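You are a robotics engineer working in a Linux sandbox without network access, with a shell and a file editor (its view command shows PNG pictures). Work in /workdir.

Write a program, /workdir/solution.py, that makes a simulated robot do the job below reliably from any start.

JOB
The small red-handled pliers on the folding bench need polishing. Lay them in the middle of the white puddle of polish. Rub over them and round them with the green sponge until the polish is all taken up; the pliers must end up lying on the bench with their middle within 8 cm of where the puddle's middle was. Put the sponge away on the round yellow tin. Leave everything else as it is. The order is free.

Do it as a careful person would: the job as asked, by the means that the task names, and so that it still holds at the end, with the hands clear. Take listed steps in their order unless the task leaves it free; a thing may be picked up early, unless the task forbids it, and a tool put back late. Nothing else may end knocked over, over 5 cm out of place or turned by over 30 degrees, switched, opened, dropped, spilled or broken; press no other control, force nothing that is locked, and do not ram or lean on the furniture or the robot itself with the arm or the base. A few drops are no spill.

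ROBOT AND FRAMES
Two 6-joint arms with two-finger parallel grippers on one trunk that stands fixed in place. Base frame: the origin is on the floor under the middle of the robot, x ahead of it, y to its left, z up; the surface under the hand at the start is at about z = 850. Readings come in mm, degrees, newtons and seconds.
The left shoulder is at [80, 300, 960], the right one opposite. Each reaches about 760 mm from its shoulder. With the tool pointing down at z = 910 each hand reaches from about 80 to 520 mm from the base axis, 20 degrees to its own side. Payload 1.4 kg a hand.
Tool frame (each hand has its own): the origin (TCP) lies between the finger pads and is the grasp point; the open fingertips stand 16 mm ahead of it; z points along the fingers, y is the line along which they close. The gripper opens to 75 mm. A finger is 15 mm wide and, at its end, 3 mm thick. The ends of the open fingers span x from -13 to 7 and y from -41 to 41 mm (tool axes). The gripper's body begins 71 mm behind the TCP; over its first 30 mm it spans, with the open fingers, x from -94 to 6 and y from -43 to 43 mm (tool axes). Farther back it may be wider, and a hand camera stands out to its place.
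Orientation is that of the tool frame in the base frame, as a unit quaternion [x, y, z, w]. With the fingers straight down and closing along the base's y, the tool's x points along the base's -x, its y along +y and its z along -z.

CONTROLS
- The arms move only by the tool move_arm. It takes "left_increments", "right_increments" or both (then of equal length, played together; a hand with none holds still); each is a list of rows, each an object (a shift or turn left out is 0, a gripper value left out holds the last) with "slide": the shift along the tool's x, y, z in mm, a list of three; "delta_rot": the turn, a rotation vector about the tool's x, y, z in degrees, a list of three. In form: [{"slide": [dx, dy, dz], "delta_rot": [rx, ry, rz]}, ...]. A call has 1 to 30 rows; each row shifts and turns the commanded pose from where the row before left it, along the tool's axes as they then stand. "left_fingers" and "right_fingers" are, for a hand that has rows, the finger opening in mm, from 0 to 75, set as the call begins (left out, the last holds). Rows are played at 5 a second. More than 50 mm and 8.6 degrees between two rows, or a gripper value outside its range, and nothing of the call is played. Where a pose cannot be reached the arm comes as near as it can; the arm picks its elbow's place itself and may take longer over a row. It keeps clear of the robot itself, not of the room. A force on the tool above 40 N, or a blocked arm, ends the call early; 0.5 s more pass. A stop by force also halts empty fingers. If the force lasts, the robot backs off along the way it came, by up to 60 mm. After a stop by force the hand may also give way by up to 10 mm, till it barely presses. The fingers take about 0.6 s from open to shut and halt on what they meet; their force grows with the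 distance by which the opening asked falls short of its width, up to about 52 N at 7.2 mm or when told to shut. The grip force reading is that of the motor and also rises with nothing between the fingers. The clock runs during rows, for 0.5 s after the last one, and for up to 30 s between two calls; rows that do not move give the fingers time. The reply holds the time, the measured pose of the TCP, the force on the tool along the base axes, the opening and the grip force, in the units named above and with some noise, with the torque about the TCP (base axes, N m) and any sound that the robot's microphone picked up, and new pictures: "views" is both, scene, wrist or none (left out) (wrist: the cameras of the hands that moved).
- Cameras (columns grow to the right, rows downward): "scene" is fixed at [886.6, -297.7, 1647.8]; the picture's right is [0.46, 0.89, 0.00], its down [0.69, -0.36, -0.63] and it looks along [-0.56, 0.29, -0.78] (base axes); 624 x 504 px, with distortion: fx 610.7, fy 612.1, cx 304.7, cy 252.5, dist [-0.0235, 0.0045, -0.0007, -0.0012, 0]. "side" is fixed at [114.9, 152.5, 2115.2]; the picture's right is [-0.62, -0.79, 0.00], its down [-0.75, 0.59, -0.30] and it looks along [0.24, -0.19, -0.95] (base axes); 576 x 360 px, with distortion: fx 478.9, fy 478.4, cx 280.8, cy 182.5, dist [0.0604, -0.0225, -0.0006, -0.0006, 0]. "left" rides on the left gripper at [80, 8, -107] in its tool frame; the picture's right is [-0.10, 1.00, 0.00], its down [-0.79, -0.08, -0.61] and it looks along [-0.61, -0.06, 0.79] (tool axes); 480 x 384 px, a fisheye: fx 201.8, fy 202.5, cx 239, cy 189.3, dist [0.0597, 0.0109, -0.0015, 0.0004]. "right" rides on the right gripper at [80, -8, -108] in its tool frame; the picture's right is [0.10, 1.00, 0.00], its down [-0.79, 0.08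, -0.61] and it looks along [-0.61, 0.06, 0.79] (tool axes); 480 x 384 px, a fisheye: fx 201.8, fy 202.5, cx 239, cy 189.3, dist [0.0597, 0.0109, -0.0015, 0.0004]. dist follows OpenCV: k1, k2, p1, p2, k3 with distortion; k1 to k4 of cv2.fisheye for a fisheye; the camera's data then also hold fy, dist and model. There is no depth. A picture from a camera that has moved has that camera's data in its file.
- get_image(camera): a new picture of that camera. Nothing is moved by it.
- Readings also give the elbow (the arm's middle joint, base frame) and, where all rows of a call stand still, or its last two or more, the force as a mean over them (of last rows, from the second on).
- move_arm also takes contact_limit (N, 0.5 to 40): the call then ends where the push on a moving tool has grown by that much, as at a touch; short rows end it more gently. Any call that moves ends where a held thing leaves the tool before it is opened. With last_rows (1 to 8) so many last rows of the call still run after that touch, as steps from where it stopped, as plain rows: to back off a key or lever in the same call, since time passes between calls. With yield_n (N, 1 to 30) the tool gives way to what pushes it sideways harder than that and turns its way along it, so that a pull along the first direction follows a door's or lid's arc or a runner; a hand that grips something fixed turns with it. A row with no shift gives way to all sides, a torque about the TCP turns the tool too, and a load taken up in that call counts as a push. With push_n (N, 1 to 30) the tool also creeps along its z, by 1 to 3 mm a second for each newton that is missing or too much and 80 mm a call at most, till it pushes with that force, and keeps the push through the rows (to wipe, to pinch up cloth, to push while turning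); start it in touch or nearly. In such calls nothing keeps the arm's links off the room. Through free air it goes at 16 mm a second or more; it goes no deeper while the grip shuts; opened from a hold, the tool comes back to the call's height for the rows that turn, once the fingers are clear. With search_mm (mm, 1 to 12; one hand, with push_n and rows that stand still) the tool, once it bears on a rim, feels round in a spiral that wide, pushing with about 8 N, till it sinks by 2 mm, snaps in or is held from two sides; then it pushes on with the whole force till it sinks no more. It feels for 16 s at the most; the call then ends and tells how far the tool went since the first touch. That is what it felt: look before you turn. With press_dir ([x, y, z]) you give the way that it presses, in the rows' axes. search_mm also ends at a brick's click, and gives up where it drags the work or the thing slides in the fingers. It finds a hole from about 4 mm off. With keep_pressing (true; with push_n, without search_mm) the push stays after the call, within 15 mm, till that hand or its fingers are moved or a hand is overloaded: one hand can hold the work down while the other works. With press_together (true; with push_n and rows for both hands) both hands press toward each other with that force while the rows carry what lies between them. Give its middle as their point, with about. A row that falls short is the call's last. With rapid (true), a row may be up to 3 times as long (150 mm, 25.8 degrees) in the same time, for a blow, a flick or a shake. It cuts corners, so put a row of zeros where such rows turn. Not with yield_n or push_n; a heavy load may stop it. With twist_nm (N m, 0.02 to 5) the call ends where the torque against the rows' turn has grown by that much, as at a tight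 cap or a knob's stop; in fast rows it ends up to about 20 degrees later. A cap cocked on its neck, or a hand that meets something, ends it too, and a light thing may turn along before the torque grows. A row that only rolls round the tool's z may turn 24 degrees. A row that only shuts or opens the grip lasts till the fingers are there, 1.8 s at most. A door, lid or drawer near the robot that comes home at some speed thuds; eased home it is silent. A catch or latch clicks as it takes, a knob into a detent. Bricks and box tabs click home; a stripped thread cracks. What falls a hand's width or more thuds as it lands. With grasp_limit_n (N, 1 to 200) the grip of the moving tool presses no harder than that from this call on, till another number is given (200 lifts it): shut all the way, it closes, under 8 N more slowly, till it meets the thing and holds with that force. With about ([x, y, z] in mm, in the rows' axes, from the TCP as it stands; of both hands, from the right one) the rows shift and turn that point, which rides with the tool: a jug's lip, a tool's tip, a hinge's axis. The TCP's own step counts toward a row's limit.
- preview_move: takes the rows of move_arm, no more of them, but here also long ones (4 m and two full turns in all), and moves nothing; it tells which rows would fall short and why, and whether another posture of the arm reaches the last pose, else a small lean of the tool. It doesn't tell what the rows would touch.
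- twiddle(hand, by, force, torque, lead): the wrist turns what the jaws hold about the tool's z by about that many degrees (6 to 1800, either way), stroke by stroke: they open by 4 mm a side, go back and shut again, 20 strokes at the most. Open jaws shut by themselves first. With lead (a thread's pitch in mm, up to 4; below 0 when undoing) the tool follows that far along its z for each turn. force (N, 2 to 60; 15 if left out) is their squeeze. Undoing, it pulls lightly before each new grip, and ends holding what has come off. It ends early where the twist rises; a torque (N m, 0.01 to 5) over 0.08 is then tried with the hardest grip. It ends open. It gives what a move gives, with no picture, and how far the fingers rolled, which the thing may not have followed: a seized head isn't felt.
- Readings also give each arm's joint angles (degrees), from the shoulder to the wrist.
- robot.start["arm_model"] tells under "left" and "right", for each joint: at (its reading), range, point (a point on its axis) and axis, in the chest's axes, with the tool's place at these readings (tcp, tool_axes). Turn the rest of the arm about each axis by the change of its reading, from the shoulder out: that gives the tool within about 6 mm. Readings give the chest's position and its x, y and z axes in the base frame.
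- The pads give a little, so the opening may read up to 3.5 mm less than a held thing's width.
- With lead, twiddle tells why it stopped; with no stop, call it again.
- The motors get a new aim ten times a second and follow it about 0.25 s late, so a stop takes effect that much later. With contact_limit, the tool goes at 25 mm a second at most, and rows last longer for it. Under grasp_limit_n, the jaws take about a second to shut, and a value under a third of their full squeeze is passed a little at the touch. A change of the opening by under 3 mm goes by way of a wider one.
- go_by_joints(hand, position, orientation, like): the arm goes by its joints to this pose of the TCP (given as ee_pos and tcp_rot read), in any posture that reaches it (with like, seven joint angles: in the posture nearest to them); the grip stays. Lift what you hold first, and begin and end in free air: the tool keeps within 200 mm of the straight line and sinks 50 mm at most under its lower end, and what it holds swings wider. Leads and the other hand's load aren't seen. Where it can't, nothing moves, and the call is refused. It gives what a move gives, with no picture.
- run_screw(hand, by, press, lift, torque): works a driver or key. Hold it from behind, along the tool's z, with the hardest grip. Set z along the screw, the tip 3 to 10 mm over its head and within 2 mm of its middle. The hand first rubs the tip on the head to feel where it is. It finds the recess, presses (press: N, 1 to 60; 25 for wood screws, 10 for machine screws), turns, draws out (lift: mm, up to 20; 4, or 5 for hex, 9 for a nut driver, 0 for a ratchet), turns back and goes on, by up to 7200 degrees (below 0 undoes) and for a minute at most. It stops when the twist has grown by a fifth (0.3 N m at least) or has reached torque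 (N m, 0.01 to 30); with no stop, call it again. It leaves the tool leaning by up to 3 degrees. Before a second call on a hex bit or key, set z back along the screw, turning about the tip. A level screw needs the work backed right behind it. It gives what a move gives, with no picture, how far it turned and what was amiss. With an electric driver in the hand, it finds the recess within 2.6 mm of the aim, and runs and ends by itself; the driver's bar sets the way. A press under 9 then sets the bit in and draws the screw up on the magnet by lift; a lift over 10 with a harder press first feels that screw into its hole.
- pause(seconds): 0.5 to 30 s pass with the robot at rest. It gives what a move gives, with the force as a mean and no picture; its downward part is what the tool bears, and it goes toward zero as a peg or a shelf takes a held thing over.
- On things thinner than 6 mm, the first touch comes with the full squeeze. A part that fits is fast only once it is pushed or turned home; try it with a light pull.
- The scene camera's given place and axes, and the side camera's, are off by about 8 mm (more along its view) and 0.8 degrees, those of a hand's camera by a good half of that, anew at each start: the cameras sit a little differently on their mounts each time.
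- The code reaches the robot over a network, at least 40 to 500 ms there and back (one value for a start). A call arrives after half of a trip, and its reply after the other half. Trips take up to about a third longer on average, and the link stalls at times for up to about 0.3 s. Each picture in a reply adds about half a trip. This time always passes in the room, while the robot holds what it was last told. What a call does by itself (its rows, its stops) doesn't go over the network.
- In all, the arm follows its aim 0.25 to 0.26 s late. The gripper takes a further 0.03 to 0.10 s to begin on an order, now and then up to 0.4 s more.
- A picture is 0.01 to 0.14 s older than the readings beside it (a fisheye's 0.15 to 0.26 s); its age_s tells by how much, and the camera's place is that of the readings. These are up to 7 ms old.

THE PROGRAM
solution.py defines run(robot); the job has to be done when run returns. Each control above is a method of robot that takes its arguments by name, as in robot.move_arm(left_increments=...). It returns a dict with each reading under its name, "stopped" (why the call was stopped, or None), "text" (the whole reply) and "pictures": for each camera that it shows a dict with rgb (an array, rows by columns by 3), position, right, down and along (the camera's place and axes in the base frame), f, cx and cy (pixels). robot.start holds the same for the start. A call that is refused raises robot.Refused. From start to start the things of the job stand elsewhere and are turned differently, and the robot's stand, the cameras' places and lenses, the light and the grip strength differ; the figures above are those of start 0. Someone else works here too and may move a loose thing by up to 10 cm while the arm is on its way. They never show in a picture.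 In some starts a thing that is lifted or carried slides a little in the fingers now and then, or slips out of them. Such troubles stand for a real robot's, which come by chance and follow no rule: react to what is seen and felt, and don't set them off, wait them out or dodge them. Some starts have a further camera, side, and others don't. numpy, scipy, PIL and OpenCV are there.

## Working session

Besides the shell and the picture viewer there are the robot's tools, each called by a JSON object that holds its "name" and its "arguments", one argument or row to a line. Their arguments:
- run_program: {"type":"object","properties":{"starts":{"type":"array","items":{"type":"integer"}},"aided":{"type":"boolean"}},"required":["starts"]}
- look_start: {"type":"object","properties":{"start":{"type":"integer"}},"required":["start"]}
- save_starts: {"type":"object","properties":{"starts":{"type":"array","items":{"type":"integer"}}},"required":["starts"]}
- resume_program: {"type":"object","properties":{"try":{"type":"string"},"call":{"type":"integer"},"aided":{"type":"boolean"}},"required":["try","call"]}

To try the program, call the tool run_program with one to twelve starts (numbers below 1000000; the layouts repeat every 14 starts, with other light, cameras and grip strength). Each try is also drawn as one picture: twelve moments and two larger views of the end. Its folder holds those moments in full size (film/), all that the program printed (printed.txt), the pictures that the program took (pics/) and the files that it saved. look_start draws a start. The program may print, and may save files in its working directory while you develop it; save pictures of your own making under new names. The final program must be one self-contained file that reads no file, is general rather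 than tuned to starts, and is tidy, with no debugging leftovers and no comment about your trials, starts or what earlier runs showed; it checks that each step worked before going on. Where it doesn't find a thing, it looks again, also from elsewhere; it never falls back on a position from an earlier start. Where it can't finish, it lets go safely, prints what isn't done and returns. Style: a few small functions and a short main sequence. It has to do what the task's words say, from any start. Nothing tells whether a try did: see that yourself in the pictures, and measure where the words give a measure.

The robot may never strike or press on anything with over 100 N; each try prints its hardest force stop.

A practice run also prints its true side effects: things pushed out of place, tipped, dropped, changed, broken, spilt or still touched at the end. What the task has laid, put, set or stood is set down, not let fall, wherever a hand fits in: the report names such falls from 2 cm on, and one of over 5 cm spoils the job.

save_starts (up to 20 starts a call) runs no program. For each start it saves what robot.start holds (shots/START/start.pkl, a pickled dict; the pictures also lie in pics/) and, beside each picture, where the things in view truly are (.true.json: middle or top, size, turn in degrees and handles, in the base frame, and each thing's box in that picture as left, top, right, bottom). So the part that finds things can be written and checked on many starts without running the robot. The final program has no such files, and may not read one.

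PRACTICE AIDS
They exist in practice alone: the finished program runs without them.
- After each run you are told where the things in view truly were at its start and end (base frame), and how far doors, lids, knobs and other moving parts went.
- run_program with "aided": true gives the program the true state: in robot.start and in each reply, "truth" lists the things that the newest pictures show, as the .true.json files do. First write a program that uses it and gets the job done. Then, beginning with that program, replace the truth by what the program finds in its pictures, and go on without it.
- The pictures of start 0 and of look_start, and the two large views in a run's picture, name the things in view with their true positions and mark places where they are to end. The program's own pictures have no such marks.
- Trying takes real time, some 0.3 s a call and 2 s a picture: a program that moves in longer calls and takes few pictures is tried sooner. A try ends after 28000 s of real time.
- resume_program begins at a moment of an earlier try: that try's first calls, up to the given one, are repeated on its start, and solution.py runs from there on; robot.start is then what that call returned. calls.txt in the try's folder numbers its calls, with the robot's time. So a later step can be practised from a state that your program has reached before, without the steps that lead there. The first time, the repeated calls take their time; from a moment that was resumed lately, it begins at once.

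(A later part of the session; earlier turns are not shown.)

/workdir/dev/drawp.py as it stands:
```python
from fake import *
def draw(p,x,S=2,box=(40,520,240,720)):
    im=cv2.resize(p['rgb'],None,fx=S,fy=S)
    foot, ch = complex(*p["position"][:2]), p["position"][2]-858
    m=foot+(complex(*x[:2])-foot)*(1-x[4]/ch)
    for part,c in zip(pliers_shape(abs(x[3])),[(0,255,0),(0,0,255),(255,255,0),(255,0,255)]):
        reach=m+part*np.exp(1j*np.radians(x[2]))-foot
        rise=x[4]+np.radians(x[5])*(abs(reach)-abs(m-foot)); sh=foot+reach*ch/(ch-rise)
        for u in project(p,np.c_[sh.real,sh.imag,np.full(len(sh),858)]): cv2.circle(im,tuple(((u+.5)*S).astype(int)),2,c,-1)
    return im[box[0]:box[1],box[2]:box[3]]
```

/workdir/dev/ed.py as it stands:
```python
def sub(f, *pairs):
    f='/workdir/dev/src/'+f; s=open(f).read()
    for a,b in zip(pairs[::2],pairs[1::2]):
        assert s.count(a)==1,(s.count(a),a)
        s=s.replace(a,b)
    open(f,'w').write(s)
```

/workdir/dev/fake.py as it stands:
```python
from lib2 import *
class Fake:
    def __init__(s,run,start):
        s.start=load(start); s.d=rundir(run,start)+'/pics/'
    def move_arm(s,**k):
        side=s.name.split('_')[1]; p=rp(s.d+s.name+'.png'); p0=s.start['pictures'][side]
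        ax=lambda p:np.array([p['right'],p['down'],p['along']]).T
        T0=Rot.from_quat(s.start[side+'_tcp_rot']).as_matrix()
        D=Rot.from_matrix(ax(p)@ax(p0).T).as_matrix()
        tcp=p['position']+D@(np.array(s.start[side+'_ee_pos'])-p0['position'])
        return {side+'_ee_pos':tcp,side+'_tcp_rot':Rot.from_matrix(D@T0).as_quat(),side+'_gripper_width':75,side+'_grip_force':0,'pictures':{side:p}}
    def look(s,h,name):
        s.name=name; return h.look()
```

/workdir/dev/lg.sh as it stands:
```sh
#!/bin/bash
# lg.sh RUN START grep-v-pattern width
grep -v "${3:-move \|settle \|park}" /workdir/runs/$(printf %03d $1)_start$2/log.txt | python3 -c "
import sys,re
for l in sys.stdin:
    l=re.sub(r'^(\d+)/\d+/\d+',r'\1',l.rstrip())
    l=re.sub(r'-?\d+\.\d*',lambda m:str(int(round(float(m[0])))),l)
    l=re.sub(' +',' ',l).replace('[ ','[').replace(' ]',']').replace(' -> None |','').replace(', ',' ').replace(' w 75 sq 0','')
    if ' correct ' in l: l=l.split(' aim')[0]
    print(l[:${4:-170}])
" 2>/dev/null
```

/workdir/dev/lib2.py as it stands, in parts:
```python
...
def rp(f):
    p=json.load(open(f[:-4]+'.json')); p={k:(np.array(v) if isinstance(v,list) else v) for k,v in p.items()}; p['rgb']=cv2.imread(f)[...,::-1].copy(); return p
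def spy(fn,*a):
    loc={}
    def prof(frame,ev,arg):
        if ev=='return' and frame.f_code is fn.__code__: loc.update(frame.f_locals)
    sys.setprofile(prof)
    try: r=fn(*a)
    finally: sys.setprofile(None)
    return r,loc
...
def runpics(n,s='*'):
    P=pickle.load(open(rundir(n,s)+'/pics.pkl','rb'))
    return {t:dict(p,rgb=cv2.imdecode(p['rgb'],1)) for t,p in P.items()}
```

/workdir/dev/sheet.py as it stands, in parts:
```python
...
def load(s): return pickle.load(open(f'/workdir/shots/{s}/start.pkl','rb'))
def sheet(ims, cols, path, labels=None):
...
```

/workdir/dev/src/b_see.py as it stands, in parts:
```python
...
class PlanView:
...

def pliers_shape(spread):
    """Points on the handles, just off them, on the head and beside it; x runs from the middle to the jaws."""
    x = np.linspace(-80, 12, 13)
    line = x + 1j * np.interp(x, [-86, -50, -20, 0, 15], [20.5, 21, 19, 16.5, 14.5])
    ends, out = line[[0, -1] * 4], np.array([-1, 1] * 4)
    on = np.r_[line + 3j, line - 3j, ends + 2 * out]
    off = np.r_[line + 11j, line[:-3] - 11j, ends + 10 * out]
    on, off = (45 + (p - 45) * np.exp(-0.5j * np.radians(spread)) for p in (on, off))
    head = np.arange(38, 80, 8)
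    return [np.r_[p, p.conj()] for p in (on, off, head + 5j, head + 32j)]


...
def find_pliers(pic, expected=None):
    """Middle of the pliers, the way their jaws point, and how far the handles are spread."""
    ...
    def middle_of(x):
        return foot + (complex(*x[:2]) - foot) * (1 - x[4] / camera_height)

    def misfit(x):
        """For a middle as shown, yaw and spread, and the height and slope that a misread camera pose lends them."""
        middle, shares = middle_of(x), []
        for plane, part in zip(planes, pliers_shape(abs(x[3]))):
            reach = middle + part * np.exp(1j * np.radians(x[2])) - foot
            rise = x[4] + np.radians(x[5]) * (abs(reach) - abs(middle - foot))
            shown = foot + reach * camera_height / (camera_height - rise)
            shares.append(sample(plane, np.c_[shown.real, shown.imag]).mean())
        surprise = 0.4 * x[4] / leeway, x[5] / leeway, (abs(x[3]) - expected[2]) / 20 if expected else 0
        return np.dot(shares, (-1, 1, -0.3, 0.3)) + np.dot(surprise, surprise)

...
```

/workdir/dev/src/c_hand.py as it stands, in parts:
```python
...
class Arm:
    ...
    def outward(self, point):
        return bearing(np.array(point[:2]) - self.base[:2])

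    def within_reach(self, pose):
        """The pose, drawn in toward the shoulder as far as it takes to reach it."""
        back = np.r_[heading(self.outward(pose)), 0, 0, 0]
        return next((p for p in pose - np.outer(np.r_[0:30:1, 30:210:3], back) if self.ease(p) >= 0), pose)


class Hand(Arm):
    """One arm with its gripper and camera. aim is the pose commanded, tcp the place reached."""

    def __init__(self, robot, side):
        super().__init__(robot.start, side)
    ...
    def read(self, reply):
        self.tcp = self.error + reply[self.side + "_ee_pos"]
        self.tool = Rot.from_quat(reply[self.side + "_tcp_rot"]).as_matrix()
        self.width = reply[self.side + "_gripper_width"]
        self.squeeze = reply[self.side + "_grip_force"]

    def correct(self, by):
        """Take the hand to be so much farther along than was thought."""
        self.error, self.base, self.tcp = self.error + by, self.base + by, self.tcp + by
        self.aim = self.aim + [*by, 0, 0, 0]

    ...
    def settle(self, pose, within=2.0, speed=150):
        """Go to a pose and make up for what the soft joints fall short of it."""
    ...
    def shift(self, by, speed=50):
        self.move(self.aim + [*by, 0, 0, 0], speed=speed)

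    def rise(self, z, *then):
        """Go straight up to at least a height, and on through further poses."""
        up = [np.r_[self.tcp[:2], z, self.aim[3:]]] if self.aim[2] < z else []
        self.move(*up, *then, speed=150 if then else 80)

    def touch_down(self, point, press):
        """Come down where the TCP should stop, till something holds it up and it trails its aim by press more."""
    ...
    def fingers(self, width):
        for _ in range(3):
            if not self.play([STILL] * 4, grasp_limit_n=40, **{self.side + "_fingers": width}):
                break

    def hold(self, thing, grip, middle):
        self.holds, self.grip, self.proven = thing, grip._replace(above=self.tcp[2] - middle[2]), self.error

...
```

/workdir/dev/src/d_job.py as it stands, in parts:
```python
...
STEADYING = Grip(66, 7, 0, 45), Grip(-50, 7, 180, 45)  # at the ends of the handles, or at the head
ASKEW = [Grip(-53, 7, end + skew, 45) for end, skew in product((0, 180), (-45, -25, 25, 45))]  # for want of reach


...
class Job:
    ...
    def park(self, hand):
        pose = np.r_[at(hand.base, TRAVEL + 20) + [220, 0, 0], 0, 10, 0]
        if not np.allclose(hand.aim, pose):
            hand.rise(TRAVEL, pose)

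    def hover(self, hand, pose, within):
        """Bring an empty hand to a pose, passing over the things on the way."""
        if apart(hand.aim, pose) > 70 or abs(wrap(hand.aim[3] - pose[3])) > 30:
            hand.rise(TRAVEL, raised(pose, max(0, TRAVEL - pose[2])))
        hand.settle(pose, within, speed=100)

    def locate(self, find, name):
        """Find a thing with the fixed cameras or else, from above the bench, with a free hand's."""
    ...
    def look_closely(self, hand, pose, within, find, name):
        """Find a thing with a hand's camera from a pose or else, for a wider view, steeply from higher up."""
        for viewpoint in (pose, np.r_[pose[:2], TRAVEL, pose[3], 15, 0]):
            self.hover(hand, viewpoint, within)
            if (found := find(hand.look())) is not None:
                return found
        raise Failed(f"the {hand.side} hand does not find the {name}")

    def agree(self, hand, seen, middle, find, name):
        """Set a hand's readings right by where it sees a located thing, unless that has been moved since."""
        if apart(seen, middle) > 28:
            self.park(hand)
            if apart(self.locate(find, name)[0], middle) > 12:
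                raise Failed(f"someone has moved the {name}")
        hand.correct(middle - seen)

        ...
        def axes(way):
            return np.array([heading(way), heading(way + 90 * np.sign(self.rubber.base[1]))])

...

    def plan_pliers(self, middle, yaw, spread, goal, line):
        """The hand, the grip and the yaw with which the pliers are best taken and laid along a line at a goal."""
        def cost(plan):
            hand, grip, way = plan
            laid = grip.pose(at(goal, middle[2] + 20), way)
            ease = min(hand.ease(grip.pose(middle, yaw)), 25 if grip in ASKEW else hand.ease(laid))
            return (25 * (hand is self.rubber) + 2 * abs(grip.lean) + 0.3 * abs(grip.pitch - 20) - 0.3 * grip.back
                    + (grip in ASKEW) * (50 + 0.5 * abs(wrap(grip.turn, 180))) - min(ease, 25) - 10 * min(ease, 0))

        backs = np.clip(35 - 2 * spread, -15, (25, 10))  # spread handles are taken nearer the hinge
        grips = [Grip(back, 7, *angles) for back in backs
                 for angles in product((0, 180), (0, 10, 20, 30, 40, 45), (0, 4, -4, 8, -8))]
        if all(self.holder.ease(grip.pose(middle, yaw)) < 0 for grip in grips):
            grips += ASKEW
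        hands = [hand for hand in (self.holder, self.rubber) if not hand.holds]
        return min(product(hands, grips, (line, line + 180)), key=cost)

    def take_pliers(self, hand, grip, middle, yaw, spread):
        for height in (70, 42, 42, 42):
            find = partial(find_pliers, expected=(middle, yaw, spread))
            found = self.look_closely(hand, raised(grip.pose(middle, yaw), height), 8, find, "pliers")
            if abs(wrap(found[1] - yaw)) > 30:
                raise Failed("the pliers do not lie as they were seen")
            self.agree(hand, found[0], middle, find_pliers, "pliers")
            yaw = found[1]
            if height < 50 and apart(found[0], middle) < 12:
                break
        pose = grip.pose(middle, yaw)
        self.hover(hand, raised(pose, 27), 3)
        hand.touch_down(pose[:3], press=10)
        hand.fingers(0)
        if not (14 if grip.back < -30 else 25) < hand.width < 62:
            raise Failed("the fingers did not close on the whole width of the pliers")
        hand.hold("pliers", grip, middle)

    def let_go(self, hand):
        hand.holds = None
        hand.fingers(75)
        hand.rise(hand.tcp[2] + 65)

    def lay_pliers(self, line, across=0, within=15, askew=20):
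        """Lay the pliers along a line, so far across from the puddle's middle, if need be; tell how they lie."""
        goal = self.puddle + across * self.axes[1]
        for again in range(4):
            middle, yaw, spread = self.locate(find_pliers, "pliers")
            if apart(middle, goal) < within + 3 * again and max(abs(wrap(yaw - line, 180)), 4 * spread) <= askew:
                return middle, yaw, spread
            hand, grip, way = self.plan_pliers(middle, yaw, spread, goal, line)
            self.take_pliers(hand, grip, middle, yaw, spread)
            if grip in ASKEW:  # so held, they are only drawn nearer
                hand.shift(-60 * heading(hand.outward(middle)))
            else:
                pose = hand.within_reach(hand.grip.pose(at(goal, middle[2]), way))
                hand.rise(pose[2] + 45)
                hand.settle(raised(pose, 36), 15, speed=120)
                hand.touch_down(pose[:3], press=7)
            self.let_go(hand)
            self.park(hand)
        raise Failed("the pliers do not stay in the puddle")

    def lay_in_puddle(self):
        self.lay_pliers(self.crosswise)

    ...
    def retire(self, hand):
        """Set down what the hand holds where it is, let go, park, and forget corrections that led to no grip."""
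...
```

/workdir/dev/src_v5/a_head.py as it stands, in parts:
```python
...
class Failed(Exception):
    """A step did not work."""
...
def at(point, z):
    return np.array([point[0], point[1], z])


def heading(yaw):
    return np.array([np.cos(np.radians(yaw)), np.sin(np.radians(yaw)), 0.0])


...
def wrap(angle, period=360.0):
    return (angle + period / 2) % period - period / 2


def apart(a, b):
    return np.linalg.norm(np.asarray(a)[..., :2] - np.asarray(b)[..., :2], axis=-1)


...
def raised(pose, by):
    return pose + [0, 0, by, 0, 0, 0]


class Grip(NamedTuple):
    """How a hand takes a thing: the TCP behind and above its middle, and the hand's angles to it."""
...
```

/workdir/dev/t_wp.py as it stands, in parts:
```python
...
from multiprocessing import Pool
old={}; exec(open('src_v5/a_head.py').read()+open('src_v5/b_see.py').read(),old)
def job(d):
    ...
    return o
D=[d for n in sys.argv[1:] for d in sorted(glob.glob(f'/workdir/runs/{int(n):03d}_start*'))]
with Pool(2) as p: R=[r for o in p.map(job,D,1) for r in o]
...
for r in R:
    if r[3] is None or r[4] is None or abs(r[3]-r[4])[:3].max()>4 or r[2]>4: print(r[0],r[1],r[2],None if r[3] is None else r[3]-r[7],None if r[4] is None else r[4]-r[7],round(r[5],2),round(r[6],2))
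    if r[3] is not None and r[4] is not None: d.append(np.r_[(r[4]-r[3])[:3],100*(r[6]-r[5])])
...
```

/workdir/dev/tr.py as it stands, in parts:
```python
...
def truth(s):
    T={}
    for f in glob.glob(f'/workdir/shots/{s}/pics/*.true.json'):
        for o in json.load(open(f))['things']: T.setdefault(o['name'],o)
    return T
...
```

```bash
cd /workdir/dev; for s in 2 7 9 8; do echo == $s; ./lg.sh 33 $s "park\|look\|correct\|retire\|stand_back\|sponge\|let_go\|lay_\|side>\|find_pl\|take_pl\|plan_" 130 | grep -A3 -B2 "fingers [a-z]* 0" | grep -v "^--\|settle\|text" | awk '/fingers [a-z]* 0/{f=1} /touch_down/||/fingers [a-z]* 0/||/!!/{print} /TRUE/&&f{print} /move/&&f{if($0!~/!!/)print; f=0}' | cut -c1-110 | head -40; done
```

```text
== 2
17 touch_down right [501 -196 865] aim [498 -197 848 41 20 0] lag [2 0 17] F [2 1 8]
19 fingers right 0 aim [498 -197 848 41 20 0] lag [4 0 16] w 53 sq 36 F [-3 -1 5]
20 TRUE pliers [524 -191 896] [42 2]
20 move right aim [502 -197 910 41 20 0] lag [-4 -1 -5] w 53 sq 36 F [-5 -1 -3]
38 touch_down left [497 -25 865] aim [499 -25 852 -6 30 0] lag [-1 -1 11] F [1 -3 4]
40 fingers left 0 aim [499 -25 852 -6 30 0] lag [0 -1 11] w 52 sq 36 F [1 -2 5]
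41 TRUE pliers [517 -36 894] [-5 1]
41 move left aim [499 -26 908 -6 30 0] lag [-5 4 -7] w 52 sq 35 F [-6 6 -4]
76 touch_down right [611 -8 865] aim [605 -9 846 13 45 0] lag [10 4 12] F [5 3 4]
78 fingers right 0 aim [605 -9 846 13 45 0] lag [9 7 12] w 23 sq 34 F [5 3 2]
79 TRUE pliers [514 -56 858] [11 2]
79 move right aim [555 -41 846 13 45 0] lag [11 9 12] w 23 sq 33 F [5 3 1]
92 touch_down right [487 -51 865] aim [489 -52 852 14 20 0] lag [1 1 11] F [0 0 3]
94 fingers right 0 aim [489 -52 852 14 20 0] lag [1 -1 11] w 52 sq 36 F [-3 -2 2]
95 TRUE pliers [505 -61 858] [6 1]
95 !! move: the pliers slipped out of the right hand
109 touch_down right [480 -53 865] aim [476 -51 848 8 30 0] lag [5 -2 15] F [3 2 7]
111 fingers right 0 aim [476 -51 848 8 30 0] lag [5 -2 15] w 52 sq 35 F [-1 0 5]
112 TRUE pliers [493 -63 858] [8 1]
112 !! move: the pliers slipped out of the right hand
126 touch_down right [467 -56 865] aim [468 -59 848 10 30 0] lag [1 3 15] F [0 2 7]
128 fingers right 0 aim [468 -59 848 10 30 0] lag [2 -1 15] w 52 sq 35 F [-1 0 6]
129 TRUE pliers [485 -70 881] [8 3]
129 move right aim [470 -60 908 10 30 0] lag [-7 -4 -19] w 52 sq 35 F [4 4 -3]
145 touch_down right [487 -32 865] aim [485 -31 847 48 30 0] lag [3 0 16] F [2 0 7]
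147 fingers right 0 aim [485 -31 847 48 30 0] lag [5 -1 16] w 52 sq 36 F [2 1 6]
148 TRUE pliers [504 -28 858] [44 1]
148 !! move: the pliers slipped out of the right hand
161 touch_down right [481 -40 865] aim [479 -41 848 46 30 0] lag [3 1 16] F [2 1 7]
163 fingers right 0 aim [479 -41 848 46 30 0] lag [6 1 16] w 52 sq 35 F [-2 -1 4]
164 TRUE pliers [502 -35 892] [43 3]
164 move right aim [484 -40 908 46 30 0] lag [-5 -3 -9] w 52 sq 35 F [-5 -2 -3]
== 7
18 touch_down right [402 -81 865] aim [402 -83 848 2 20 0] lag [1 2 17] F [2 3 10]
20 fingers right 0 aim [402 -83 848 2 20 0] lag [0 -3 16] w 52 sq 40 F [-2 0 7]
21 TRUE pliers [427 -100 887] [5 2]
21 move right aim [403 -86 909 2 20 0] lag [-6 -3 -13] w 52 sq 40 F [0 0 -4]
40 touch_down left [480 -27 865] aim [481 -28 846 2 30 0] lag [2 0 18] F [5 -6 8]
42 fingers left 0 aim [481 -28 846 2 30 0] lag [2 3 18] w 52 sq 36 F [-2 0 6]
43 TRUE pliers [506 -36 896] [0 2]
43 move left aim [482 -25 909 2 30 0] lag [-4 2 -5] w 52 sq 37 F [-5 4 -2]
83 touch_down right [599 -12 865] aim [601 -10 852 5 45 0] lag [2 2 11] w 74 sq 0 F [0 -1 2]
85 fingers right 0 aim [601 -10 852 5 45 0] lag [4 4 14] w 0 sq 19 F [0 1 3]
86 TRUE pliers [565 9 858] [-25 1]
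86 move left aim [437 268 927 -34 49 0] lag [-3 1 -6] w 29 sq 12 F [0 -2 -2]
100 touch_down right [534 34 865] aim [535 37 852 -13 45 0] lag [0 -2 11] F [5 6 6]
102 fingers right 0 aim [535 37 852 -13 45 0] lag [1 -1 11] w 52 sq 38 F [0 -1 2]
103 TRUE pliers [556 14 858] [-13 1]
103 !! move: the pliers slipped out of the right hand
117 touch_down right [527 32 865] aim [528 34 852 -14 45 0] lag [2 2 12] F [0 0 0]
119 fingers right 0 aim [528 34 852 -14 45 0] lag [2 0 11] w 51 sq 38 F [-4 -4 0]
120 TRUE pliers [547 13 858] [-12 1]
120 !! move: the pliers slipped out of the right hand
133 touch_down right [519 33 865] aim [517 33 852 -14 45 0] lag [2 0 10] F [3 4 4]
135 fingers right 0 aim [517 33 852 -14 45 0] lag [3 1 10] w 52 sq 38 F [4 4 4]
136 TRUE pliers [541 10 895] [-12 2]
136 move right aim [520 34 908 -14 45 0] lag [-5 -3 -7] w 52 sq 36 F [-5 -5 -3]
== 9
18 touch_down right [561 -166 865] aim [560 -165 847 63 40 0] lag [2 1 18] F [3 -1 7]
20 fingers right 0 aim [560 -165 847 63 40 0] lag [1 2 17] w 54 sq 35 F [-1 -2 6]
21 TRUE pliers [540 -192 886] [-116 4]
21 move right aim [560 -163 909 63 40 0] lag [-7 -3 -17] w 54 sq 36 F [0 1 -2]
39 touch_down left [532 27 865] aim [532 29 847 13 40 0] lag [0 -2 15] F [0 -2 6]
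41 fingers left 0 aim [532 29 847 13 40 0] lag [0 0 14] w 53 sq 38 F [-3 1 4]
42 TRUE pliers [500 36 877] [-165 5]
42 move left aim [532 29 906 13 40 0] lag [-9 6 -25] w 53 sq 38 F [-4 3 -6]
83 touch_down right [531 105 865] aim [532 104 840 -1 45 0] lag [1 2 15] F [4 7 6]
85 fingers right 0 aim [532 104 840 -1 45 0] lag [2 3 14] w 31 sq 38 F [-5 -6 1]
86 TRUE pliers [547 40 858] [149 1]
86 move right aim [483 69 840 -1 45 0] lag [12 5 13] w 30 sq 37 F [5 4 2]
101 touch_down right [560 20 865] aim [557 17 848 -32 45 8] lag [-1 0 16] F [1 3 4]
103 fingers right 0 aim [557 17 848 -32 45 8] lag [0 0 15] w 53 sq 34 F [4 5 5]
104 TRUE pliers [529 27 877] [149 4]
104 move right aim [543 8 908 -32 45 8] lag [-6 -3 -24] w 53 sq 34 F [0 0 -5]
118 touch_down right [533 36 865] aim [534 36 848 6 45 0] lag [1 0 16] w 74 sq 0 F [0 0 5]
120 fingers right 0 aim [534 36 848 6 45 0] lag [4 1 16] w 54 sq 37 F [-1 -1 3]
121 TRUE pliers [506 41 891] [-172 5]
121 move right aim [538 38 909 6 45 0] lag [-6 -4 -12] w 54 sq 36 F [-4 -5 -3]
== 8
17 touch_down right [493 -210 865] aim [493 -210 852 90 40 0] lag [3 0 13] F [2 -1 6]
19 fingers right 0 aim [493 -210 852 90 40 0] lag [4 1 13] w 53 sq 36 F [-2 0 4]
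20 TRUE pliers [497 -185 894] [95 2]
20 move right aim [497 -209 910 90 40 0] lag [-2 -2 -7] w 53 sq 36 F [-3 0 -3]
35 touch_down right [513 -127 865] aim [511 -124 845 46 40 0] lag [3 -2 16] F [0 -1 7]
37 fingers right 0 aim [511 -124 845 46 40 0] lag [5 -1 16] w 52 sq 36 F [1 -2 4]
38 TRUE pliers [521 -118 883] [48 4]
38 move right aim [516 -126 906 46 40 0] lag [-8 -5 -17] w 52 sq 36 F [0 0 -5]
55 touch_down left [546 -28 865] aim [545 -28 852 -3 45 0] lag [2 -1 10] F [0 0 2]
57 fingers left 0 aim [545 -28 852 -3 45 0] lag [2 -2 10] w 52 sq 36 F [-3 3 1]
58 TRUE pliers [557 -35 886] [-3 3]
58 move left aim [548 -30 907 -3 45 0] lag [-6 5 -14] w 52 sq 36 F [-2 3 -4]
88 touch_down right [664 -24 865] aim [633 -36 846 0 45 0] lag [1 -1 24] w 74 sq 0 F [-2 -1 4]
90 fingers right 0 aim [633 -36 846 0 45 0] lag [7 5 21] w 11 sq 39 F [-4 -2 1]
91 move left aim [494 267 926 -31 49 0] lag [-2 -1 1] w 29 sq 12 F [-3 -1 0]
109 fingers right 0 aim [615 -8 852 -16 45 8] lag [1 -2 9] w 16 sq 35 F [-1 0 0]
110 move left aim [494 267 926 -31 49 0] lag [0 0 2] w 29 sq 12 F [-2 0 0]
126 touch_down right [629 23 865] aim [600 6 840 -20 45 8] lag [2 0 16] F [5 6 4]
128 fingers right 0 aim [600 6 840 -20 45 8] lag [2 -1 14] w 13 sq 39 F [-7 -5 0]
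129 TRUE pliers [633 9 858] [-21 1]
129 move left aim [494 267 926 -31 49 0] lag [0 0 2] w 29 sq 12 F [0 0 0]
147 touch_down right [624 27 865] aim [596 10 844 -22 45 8] lag [2 0 12] F [-8 -7 0]
149 fingers right 0 aim [596 10 844 -22 45 8] lag [0 -2 6] w 13 sq 38 F [-2 -1 0]
150 move left aim [494 267 926 -31 49 0] lag [0 1 2] w 29 sq 12 F [0 0 -1]
166 touch_down right [629 24 865] aim [597 6 837 -23 45 8] lag [0 -1 15] F [-7 -5 1]
168 fingers right 0 aim [597 6 837 -23 45 8] lag [2 1 14] w 13 sq 35 F [-7 -6 0]
169 move left aim [494 267 926 -31 49 0] lag [0 0 1] w 29 sq 12 F [-1 -1 1]
188 touch_down right [629 24 865] aim [594 6 836 -23 45 8] lag [1 -2 16] F [3 4 3]
190 fingers right 0 aim [594 6 836 -23 45 8] lag [2 -1 15] w 13 sq 40 F [-7 -6 0]
191 move left aim [494 267 926 -31 49 0] lag [0 0 1] w 29 sq 12 F [0 0 -1]
210 touch_down right [636 22 865] aim [582 -10 834 -31 45 8] lag [2 0 19] F [5 5 6]
212 fingers right 0 aim [582 -10 834 -31 45 8] lag [4 5 19] w 13 sq 40 F [5 7 4]
```

```bash
cd /workdir/runs; for f in $(grep -l "pliers slipped" 0*/log.txt); do echo -n "${f%/*} lifts=$(grep -c 'fingers [a-z]* 0 .* w [45]' $f): "; grep -B3 "pliers slipped" $f | grep -o "call [0-9]*): stopped in row [0-9]*" | sed 's/): stopped in//' | tr '\n' ';'; echo; done; ls -d 0[123]*/log.txt | wc -l
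```

```text
010_start6 lifts=8: call 191 row 6;
013_start4 lifts=3: call 168 row 5;
013_start8 lifts=3: call 23 row 18;
017_start4 lifts=4: 
017_start9 lifts=6: call 29 row 12;call 47 row 6;call 128 row 8;
019_start14 lifts=3: call 45 row 5;
019_start23 lifts=2: call 22 row 3;
020_start20 lifts=6: call 25 row 5;call 176 row 3;call 213 row 11;
020_start25 lifts=3: call 21 row 21;
021_start106 lifts=4: call 21 row 11;call 38 row 11;
021_start107 lifts=4: call 21 row 5;call 135 row 7;
029_start1036 lifts=5: call 26 row 9;
029_start25 lifts=6: call 127 row 7;call 162 row 5;
030_start35 lifts=4: call 21 row 9;
033_start2 lifts=7: call 95 row 5;call 112 row 5;call 148 row 5;
033_start7 lifts=5: call 103 row 8;call 120 row 7;
033_start8 lifts=3: call 21 row 15;
033_start9 lifts=4: call 105 row 21;
80
```

View /workdir/runs/033_start2/film.png

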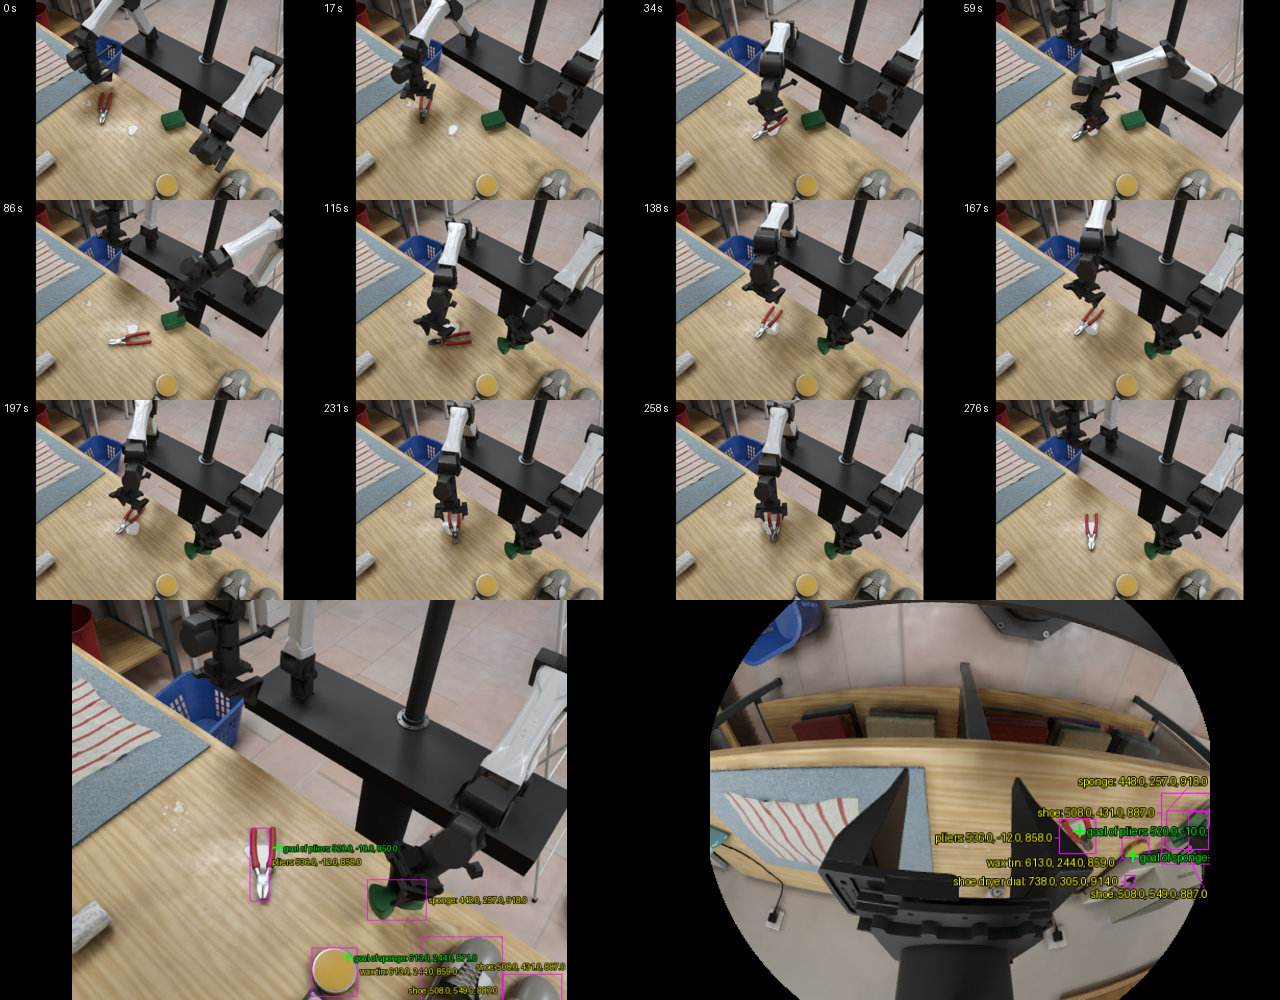

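```bash
cd /workdir/dev; cat > v.py <<'EOF'
from drawp import *
ims=[];lab=[]
C=[(1,'75_right',(578,24,139)),(1,'77_right',(578,24,141)),(1,'79_right',(578,24,147)),(8,'84_right',(626,14,-44)),(2,'70_right',(566,20,-35)),(7,'77_right',(565,15,-40))]
for s,k,e in C:
    P=runpics(33,s)
    if k not in P: k=[q for q in P if q.endswith('right') and int(q.split('_')[0])<82][-1]
    p=P[k]
    r,l=spy(find_pliers,p,(at(e,858),e[2],0.5)); ims.append(draw(p,l['best'],1.5,(0,400,160,560))); lab.append(f'{s} {k}'); print(l['best'],round(l['misfit'](l['best']),2),p['position'],r and r[0])
sheet(ims,3,'/workdir/my/a.png',lab)
EOF
python3 v.py
```

```text
[590.   23.4 140.8   0.3  10.6  -0.8] -0.89 [408.8  45.2 949. ] [568.9  25.9 868.6]
[570.1  22.5 144.6  -0.    3.2   0. ] -0.82 [409.1  41.1 921.2] [562.1  23.4 861.2]
[584.8  19.2 150.6   0.    8.8  -4. ] -0.79 [407.4  22.2 923. ] [560.9  19.6 866.8]
[621.3  12.6 -45.    0.   -1.3  11.5] -0.78 [483.9 -56.4 930.7] [623.8  13.9 856.7]
[563.4  21.5 -32.    0.    5.1   0.1] -0.83 [480.1 -44.3 919.1] [556.5  16.  863.1]
[558.4  39.7 -40.3   0.   14.6   0.8] -0.76 [463.6 -24.8 930. ] [539.2  26.6 872.6]
```

View /workdir/my/a.png

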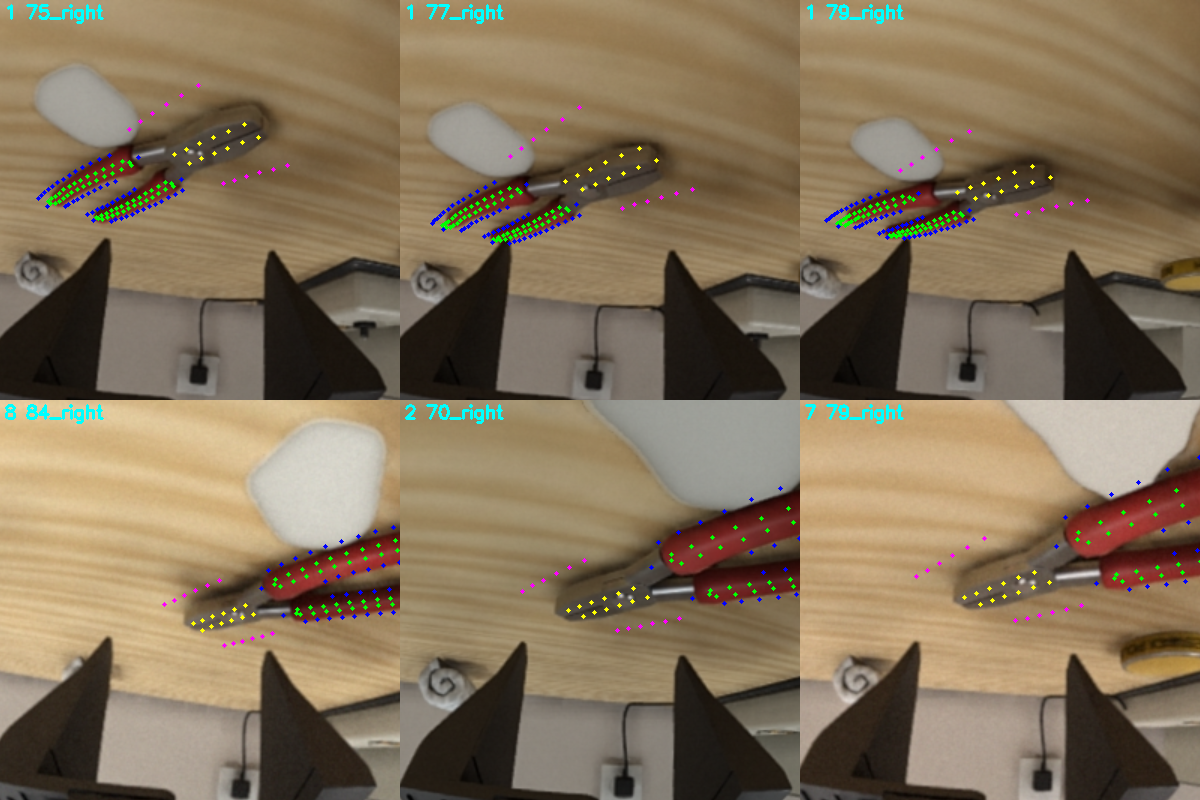

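```bash
cd /workdir/dev; cat > /tmp/e.py <<'EOF'
from ed import sub
s=open('src/d_job.py').read()
a=s.index("    def plan_pliers("); b=s.index("    def lay_in_puddle(")
s=s[:a]+'''    def plan_pliers(self, middle, yaw, spread, goal, line):
        """The hand, the grip and the yaw with which the pliers are best taken and laid along a line at a goal."""
        def cost(plan):
            hand, grip, way = plan
            ease = min(hand.ease(grip.pose(middle, yaw)), hand.ease(grip.pose(at(goal, middle[2] + 20), way)))
            return (hand is self.rubber and ease < 0,
                    25 * (hand is self.rubber) + 2 * abs(grip.lean) + 0.3 * abs(grip.pitch - 20) - 0.3 * grip.back
                    - min(ease, 25) - 10 * min(ease, 0))

        backs = np.clip(35 - 2 * spread, -15, (25, 10))  # spread handles are taken nearer the hinge
        grips = [Grip(back, 7, *angles) for back in backs
                 for angles in product((0, 180), (0, 10, 20, 30, 40, 45), (0, 4, -4, 8, -8))]
        hands = [hand for hand in (self.holder, self.rubber) if not hand.holds]
        return min(product(hands, grips, (line, line + 180)), key=cost)

    def take_pliers(self, hand, grip, middle, yaw, spread, heights=(70, 42, 42, 42)):
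        """Look at the pliers from the heights till the hand is in line, and grip them. False if they are too far."""
        if not hand.reaches(grip.pose(middle, yaw)):
            return False
        for height in heights:
            find = partial(find_pliers, expected=(middle, yaw, spread))
            found = self.look_closely(hand, raised(grip.pose(middle, yaw), height), 8, find, "pliers")
            if abs(wrap(found[1] - yaw)) > 30:
                raise Failed("the pliers do not lie as they were seen")
            self.agree(hand, found[0], middle, find_pliers, "pliers")
            yaw = found[1]
            if height == heights[-1] and apart(found[0], middle) < 12:
                break
        if not hand.reaches(pose := grip.pose(middle, yaw)):
            return False
        self.hover(hand, raised(pose, 27), 3)
        hand.touch_down(pose[:3], press=10)
        hand.fingers(0)
        if not (14 if grip.back < -30 else 25) < hand.width < 62:
            raise Failed("the fingers did not close on the whole width of the pliers")
        hand.hold("pliers", grip, middle)
        return True

    def let_go(self, hand):
        hand.holds = None
        hand.fingers(75)
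        hand.rise(hand.tcp[2] + 65)

    def draw_pliers_near(self, middle, yaw, spread):
        """Pinch pliers that lie beyond a square grip askew at the hinge, and draw them toward the holder."""
        hand = self.holder
        grips = (Grip(-42, 7, end + skew, 45) for skew, end in product((0, 25, -25, 45, -45), (0, 180)))
        grip = max(grips, key=lambda grip: min(hand.ease(grip.pose(middle, yaw)), 20))
        if not self.take_pliers(hand, grip, middle, yaw, spread, heights=[100]):
            raise Failed("the pliers lie out of reach")
        hand.shift(-60 * heading(hand.outward(middle)))
        self.let_go(hand)
        self.park(hand)

    def lay_pliers(self, line, across=0, within=15, askew=20):
        """Lay the pliers along a line, so far across from the puddle's middle, if need be; tell how they lie."""
        goal = self.puddle + across * self.axes[1]
        for again in range(4):
            middle, yaw, spread = self.locate(find_pliers, "pliers")
            if apart(middle, goal) < within + 3 * again and max(abs(wrap(yaw - line, 180)), 4 * spread) <= askew:
                return middle, yaw, spread
            hand, grip, way = self.plan_pliers(middle, yaw, spread, goal, line)
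            if not self.take_pliers(hand, grip, middle, yaw, spread):
                self.retire(hand)
                self.draw_pliers_near(middle, yaw, spread)
                continue
            pose = hand.within_reach(hand.grip.pose(at(goal, middle[2]), way))
            hand.rise(pose[2] + 45)
            hand.settle(raised(pose, 36), 15, speed=120)
            hand.touch_down(pose[:3], press=7)
            self.let_go(hand)
            self.park(hand)
        raise Failed("the pliers do not stay in the puddle")

'''+s[b:]
open('src/d_job.py','w').write(s)
sub("d_job.py", '''ASKEW = [Grip(-53, 7, end + skew, 45) for end, skew in product((0, 180), (-45, -25, 25, 45))]  # for want of reach
''', '', '''        self.take_pliers(hand, grip, middle, yaw, spread)
        stroke''', '''        if not self.take_pliers(hand, grip, middle, yaw, spread):
            raise Failed("the pliers cannot be steadied where they lie")
        stroke''')
sub("c_hand.py", '''if self.ease(p) >= 0), pose)
''', '''if self.ease(p) >= 0), pose)

    def reaches(self, pose):
        """Whether the open fingers get round a long thing at a pose; they may fall short along it."""
        near = self.within_reach(pose)
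        return self.ease(near) >= 0 and apart(near, pose) < 25 and abs((near - pose)[:3] @ heading(pose[3] + 90)) < 7
''')
sub("b_see.py", "def pliers_shape(spread):", "def pliers_shape(spread, girth=1.0):",
"np.r_[line + 3j, line - 3j, ends + 2 * out]", "np.r_[line + 3j * girth, line - 3j * girth, ends + 2 * out]",
"np.r_[line + 11j, line[:-3] - 11j, ends + 10 * out]", "np.r_[line + 4j + 7j * girth, line[:-3] - 4j - 7j * girth, ends + 10 * out]",
'''        middle, shares = middle_of(x), []
        for plane, part in zip(planes, pliers_shape(abs(x[3]))):
            reach = middle + part * np.exp(1j * np.radians(x[2])) - foot
''', '''        middle, turn, shares = middle_of(x), np.exp(1j * np.radians(x[2])), []
        girth = np.hypot(1, ((middle - foot) / turn).imag / camera_height)  # from the side the handles look thicker
        for plane, part in zip(planes, pliers_shape(abs(x[3]), girth)):
            reach = middle + part * turn - foot
''')
EOF
PYTHONPATH=. python3 /tmp/e.py; python3 v.py; cat t_see.py
# shortfall at past takes
cat > v2.py <<'EOF'
from lib2 import *
import re
for d in sorted(glob.glob('/workdir/runs/02*/log.txt')+glob.glob('/workdir/runs/030*/log.txt')):
    if '21_start106' in d: continue
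    t=None
    for l in open(d):
        if ' touch_down ' in l: t=np.array([float(x) for x in re.findall(r'-?\d+\.\d*',l)])
        if re.search('fingers \w+ 0 ',l) and t is not None:
            e=t[3:5]+t[9:11]-t[:2]; al,ac=e@heading(t[6])[:2],e@heading(t[6]+90)[:2]
            if abs(al)>10 or abs(ac)>6: print(d[14:27],l.split('/')[0],t[:2],round(al),round(ac),re.search(r' w \S+',l)[0])
EOF
python3 v2.py 2>/dev/null
```

```text
[589.9  22.9 138.8   1.6   0.8   1.6] -1.0 [408.8  45.2 949. ] [588.3  23.  858.8]
[572.1  23.7 139.1   1.4  -8.7   1.3] -0.97 [409.1  41.1 921.2] [594.4  21.4 849.3]
[577.8  24.7 140.6   1.5 -13.5   1.4] -1.01 [407.4  22.2 923. ] [613.3  25.2 844.5]
[624.1  13.4 -41.2  -1.2   0.2   4. ] -1.14 [483.9 -56.4 930.7] [623.7  13.1 858.2]
[565.   17.8 -32.2  -0.   -9.8   3.3] -1.08 [480.1 -44.3 919.1] [578.6  27.8 848.2]
[560.6  35.4 -39.8   0.   -4.2   6.5] -1.01 [463.6 -24.8 930. ] [566.3  39.  853.8]
from lib2 import *
E={k:[] for k in ('pl','sp','tin','pu')}; PU={}
t0=time.time()
for s in range(int(sys.argv[1]),int(sys.argv[2])):
    T=truth(s); P=load(s)['pictures']
    for c in ('scene','side'):
        if c not in P: continue
        pic=P[c]
        r,l=spy(find_pliers,pic); sc=-l['misfit'](l['best']) if l['best'] is not None else 0
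        if r is None: print(s,c,'no pliers',round(sc,2))
        else:
            e=apart(r[0],T['pliers']['centre']); a=wrap(r[1]-T['pliers']['yaw']); E['pl'].append([e,a,r[2],100*sc])
            if e>35 or abs(a)>8 or r[2]>6: print(s,c,'pliers',E['pl'][-1])
        r,l=spy(find_solid,pic,(is_green,is_yellow),sponge_shape(),16)
        if r is None: print(s,c,'no sponge')
        else:
            e=apart(r[0],T['sponge']['centre']); E['sp'].append([e,l['best']])
            if e>35: print(s,c,'sponge',e)
        r,l=spy(find_tin,pic); sc=l['score']; far=apart(GRID,T['wax tin']['centre'])>60
        if r is None: print(s,c,'no tin',sc.max())
        else:
            e=apart(r,T['wax tin']['centre']); E['tin'].append([e,100*sc.max(),100*sc[far].max()])
            if e>35: print(s,c,'tin',e)
        r,l=spy(find_puddle,pic)
        if r is None: print(s,c,'no puddle')
        else: PU.setdefault(s%14,[]).append((s,c,r)); E['pu'].append([100*l['best']])
for k,v in E.items(): print(k,len(v),np.percentile(v,[0,5,50,95,100],axis=0).T.round(1).tolist())
for k,v in sorted(PU.items()):
    m=np.median([r for s,c,r in v],0); print(k,m,[(s,c,r) for s,c,r in v if apart(r,m)>35])
print(time.time()-t0)
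```

```bash
cd /workdir/dev; sed -i 's/abs(al)>10 or abs(ac)>6/abs(al)>7 or abs(ac)>4/' v2.py; python3 v2.py 2>&1 | tail -12
cat > t_pl.py <<'EOF'
from lib2 import *
from multiprocessing import Pool
old={}; exec(open('src_v5/a_head.py').read()+open('src_v5/b_see.py').read(),old)
def job(s):
    T=truth(s); P=load(s)['pictures']; o=[]
    for c in ('scene','side'):
        row=[]
        for fn in (old['find_pliers'],find_pliers):
            r,l=spy(fn,P[c]); sc=-l['misfit'](l['best']) if l['best'] is not None else 0
            row+=[np.nan]*3+[100*sc] if r is None else [apart(r[0],T['pliers']['centre']),wrap(r[1]-T['pliers']['yaw']),r[2],100*sc]
        if np.isnan(row[0])!=np.isnan(row[4]) or row[4]>35 or abs(row[5])>8 or row[6]>4: print(s,c,np.array(row))
        o.append(row)
    return o
with Pool(2) as p: R=np.array(p.map(job,list(range(60))+list(range(1000,1140))))
for i in (0,1): print(np.isnan(R[:,i]).sum(0)[[0,4]],np.nanpercentile(R[:,i],[5,50,95,100],axis=0).T.round(1).tolist())
EOF
time python3 t_pl.py
```

```text
/workdir/dev/v2.py:8: SyntaxWarning: invalid escape sequence '\w'
  if re.search('fingers \w+ 0 ',l) and t is not None:
14 scene [  nan   nan   nan  73.9  22.4  -1.1   0.  106.4]
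1008 side [ nan  nan  nan 56.9  3.8 -0.   0.1 75.1]
1014 scene [41.9  0.7  0.4 88.3 42.   0.8  0.2 95. ]
1079 scene [  nan   nan   nan  74.   32.4  -0.7   0.8 108.3]
1116 scene [ 41.3   1.3   0.   91.6  41.8   0.6   0.  104.8]
1126 scene [ nan  nan  nan 69.9 54.9  0.2  1.8 98.7]
48 side [ nan  nan  nan 72.8  8.   1.   0.  75.8]
1028 scene [ 65.9  -0.6   0.7  75.9  64.2   0.2   2.5 100. ]
1036 scene [  nan   nan   nan  71.8  20.   -3.4   0.6 102.3]
1050 scene [37.3  0.5  2.1 89.6 37.2  0.5  2.1 95.1]
1099 scene [ 38.    1.    1.2  94.9  38.2   1.1   1.3 102.5]
1102 scene [ 36.9   1.1   0.2 107.2  36.7   0.9   0.1 108.5]
1112 scene [  nan   nan   nan  74.1  56.6   3.1   0.4 101.9]
[12  7] [[3.9, 15.0, 31.5, 65.9], [-1.8, 0.2, 2.0, 3.1], [0.0, 0.3, 1.2, 2.2], [74.0, 100.9, 107.5, 108.4], [4.1, 15.0, 32.0, 64.2], [-1.8, 0.1, 1.8, 3.1], [0.0, 0.3, 1.2, 2.5], [91.0, 105.5, 109.2, 111.2]]
[22 20] [[2.6, 10.0, 17.5, 26.0], [-1.1, -0.2, 0.7, 1.4], [0.0, 0.1, 0.7, 1.2], [46.5, 103.2, 107.5, 108.6], [2.6, 10.0, 17.6, 26.1], [-1.1, -0.2, 0.8, 1.4], [0.0, 0.1, 0.7, 1.4], [46.6, 103.9, 107.9, 108.9]]
real	3m52.148s
user	7m28.113s
sys	0m4.139s
```

```bash
cd /workdir/dev; cat > v.py <<'EOF'
from fake import *
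f=Fake(31,120); h=Hand(f,'right')
for k in ['010_side','014_right','016_right','057_side','061_right','063_right','066_right','071_side','075_right','083_right','089_right','093_side','097_right','099_right','109_scene','112_right','115_right']:
    if 'right' not in k: exp=find_pliers(rp(f.d+k+'.png')); print(k,np.r_[exp]); continue
    p=f.look(h,k); r,l=spy(find_pliers,p,exp)
    print(k,'err',h.error,r and np.r_[r],round(l['misfit'](l['best']),2))
    if r is not None and k!='066_right': h.correct(exp[0]-r[0]); exp=(exp[0],r[1],exp[2])
EOF
python3 v.py; sed -i "s/^D=\[d for n in sys.argv\[1:\] for d in sorted(glob.glob(f'\/workdir\/runs\/{int(n):03d}_start\*'))\]/&; D=[d for d in D if '21_start106' not in d]/; s/if r\[3\] is None or r\[4\] is None or abs(r\[3\]-r\[4\])\[:3\].max()>4 or r\[2\]>4:/if (r[3] is None)!=(r[4] is None) or r[3] is not None and abs(r[3]-r[4])[:3].max()>7:/" t_wp.py; timeout 560 python3 t_wp.py 21 29 30
```

```text
010_side [ 492.7 -194.7  858.    91.5    0.3]
014_right err [0. 0. 0.] [ 489.6 -188.   862.1   90.1    0. ] -1.07
016_right err [ 3.  -6.7 -4.1] [ 490.  -193.3  859.2   90.3    0. ] -1.02
057_side [593.5 -20.  858.   53.    0.2]
061_right err [ 5.7 -8.2 -5.3] [593.6 -11.3 874.2  50.6   0. ] -1.03
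063_right err [  5.6 -16.8 -21.5] [598.4 -43.9 877.3  52.2   0.5] -0.87
066_right err [  0.7   7.1 -40.9] [603.1 -21.7 861.6  55.8   0.5] -0.86
071_side [644.1   6.2 858.   62.7  15.9]
075_right err [  0.7   7.1 -40.9] [641.   30.3 845.7  60.8  13.4] -0.87
083_right err [  3.8 -17.1 -28.6] [643.5   8.3 855.1  61.6  13.9] -0.89
089_right err [  4.3 -19.2 -25.7] None -0.58
093_side [644.    6.2 858.   62.8  15.9]
097_right err [  4.3 -19.2 -25.7] [645.8   5.4 859.2  61.2  13.8] -0.95
099_right err [  2.5 -18.4 -26.9] [643.8   7.8 857.3  61.4  14. ] -0.9
109_scene [627.9  24.2 858.   63.9  15.9]
112_right err [  2.7 -20.  -26.2] [642.9   4.6 858.9  61.6  13.9] -0.93
115_right err [-12.2  -0.5 -27.1] [627.4  24.8 857.1  61.7  13.8] -0.88
021_start101 23_right 27.1 [-4.   0.4  5.2 -2.  -6.6] [ 3.1 -0.4 -4.3 -2.1 -0.6] -0.86 -0.85
021_start102 24_right 29.2 [ 2.7 15.2  3.4  0.4 -7.5] [ 3.9 17.1 -3.8  0.2 -1.8] -1.03 -1.0
021_start102 26_right 29.2 [-1.3 -1.2  2.1 -0.1 -9.1] [ 1.   2.  -6.5  0.4 -1.8] -0.99 -0.94
021_start104 191_left 28.2 [-3.8  4.6  1.  -1.  -4.5] [ 0.6 -3.5 -2.8 -0.7 -1.9] -0.95 -0.93
021_start110 21_right 27.3 [-9.6 -2.5  5.   3.5 -5.3] [-4.  -5.1 -4.1  3.7 -0.9] -0.88 -0.87
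021_start110 23_right 27.3 [ -9.1   3.7   8.    3.4 -11.7] [-6.2  3.  -0.9  3.6 -1.7] -0.82 -0.78
021_start110 57_right 0.4 None [  8.3 -10.4 -19.1   1.   -0.4] -0.62 -0.82
29_start1028 11_right 3.0 [ 1.7 58.1 10.8 -2.9 -2.9] [ 8.2 64.   3.1 -4.1 -1.6] -1.08 -1.1
029_start106 47_right 0.8 [ 7.3 15.3 12.7 -0.9 -0.8] [-3.6 -0.2 17.6 -2.3 -0.8] -1.01 -1.06
029_start106 49_right 0.8 [-2.4 -2.1  0.8 -2.  -0.8] [-12.6 -15.3   4.5  -2.3  -0.8] -0.91 -0.98
/030_start31 23_right 26.8 [-13.9  -4.8  11.3  -0.5  -7.9] [ 3.1  1.7 -5.6 -1.  -0.8] -0.87 -0.89
244 [ 0.4 -0.1 -0.5  0.1] [2.  1.8 2.  0.9]
```

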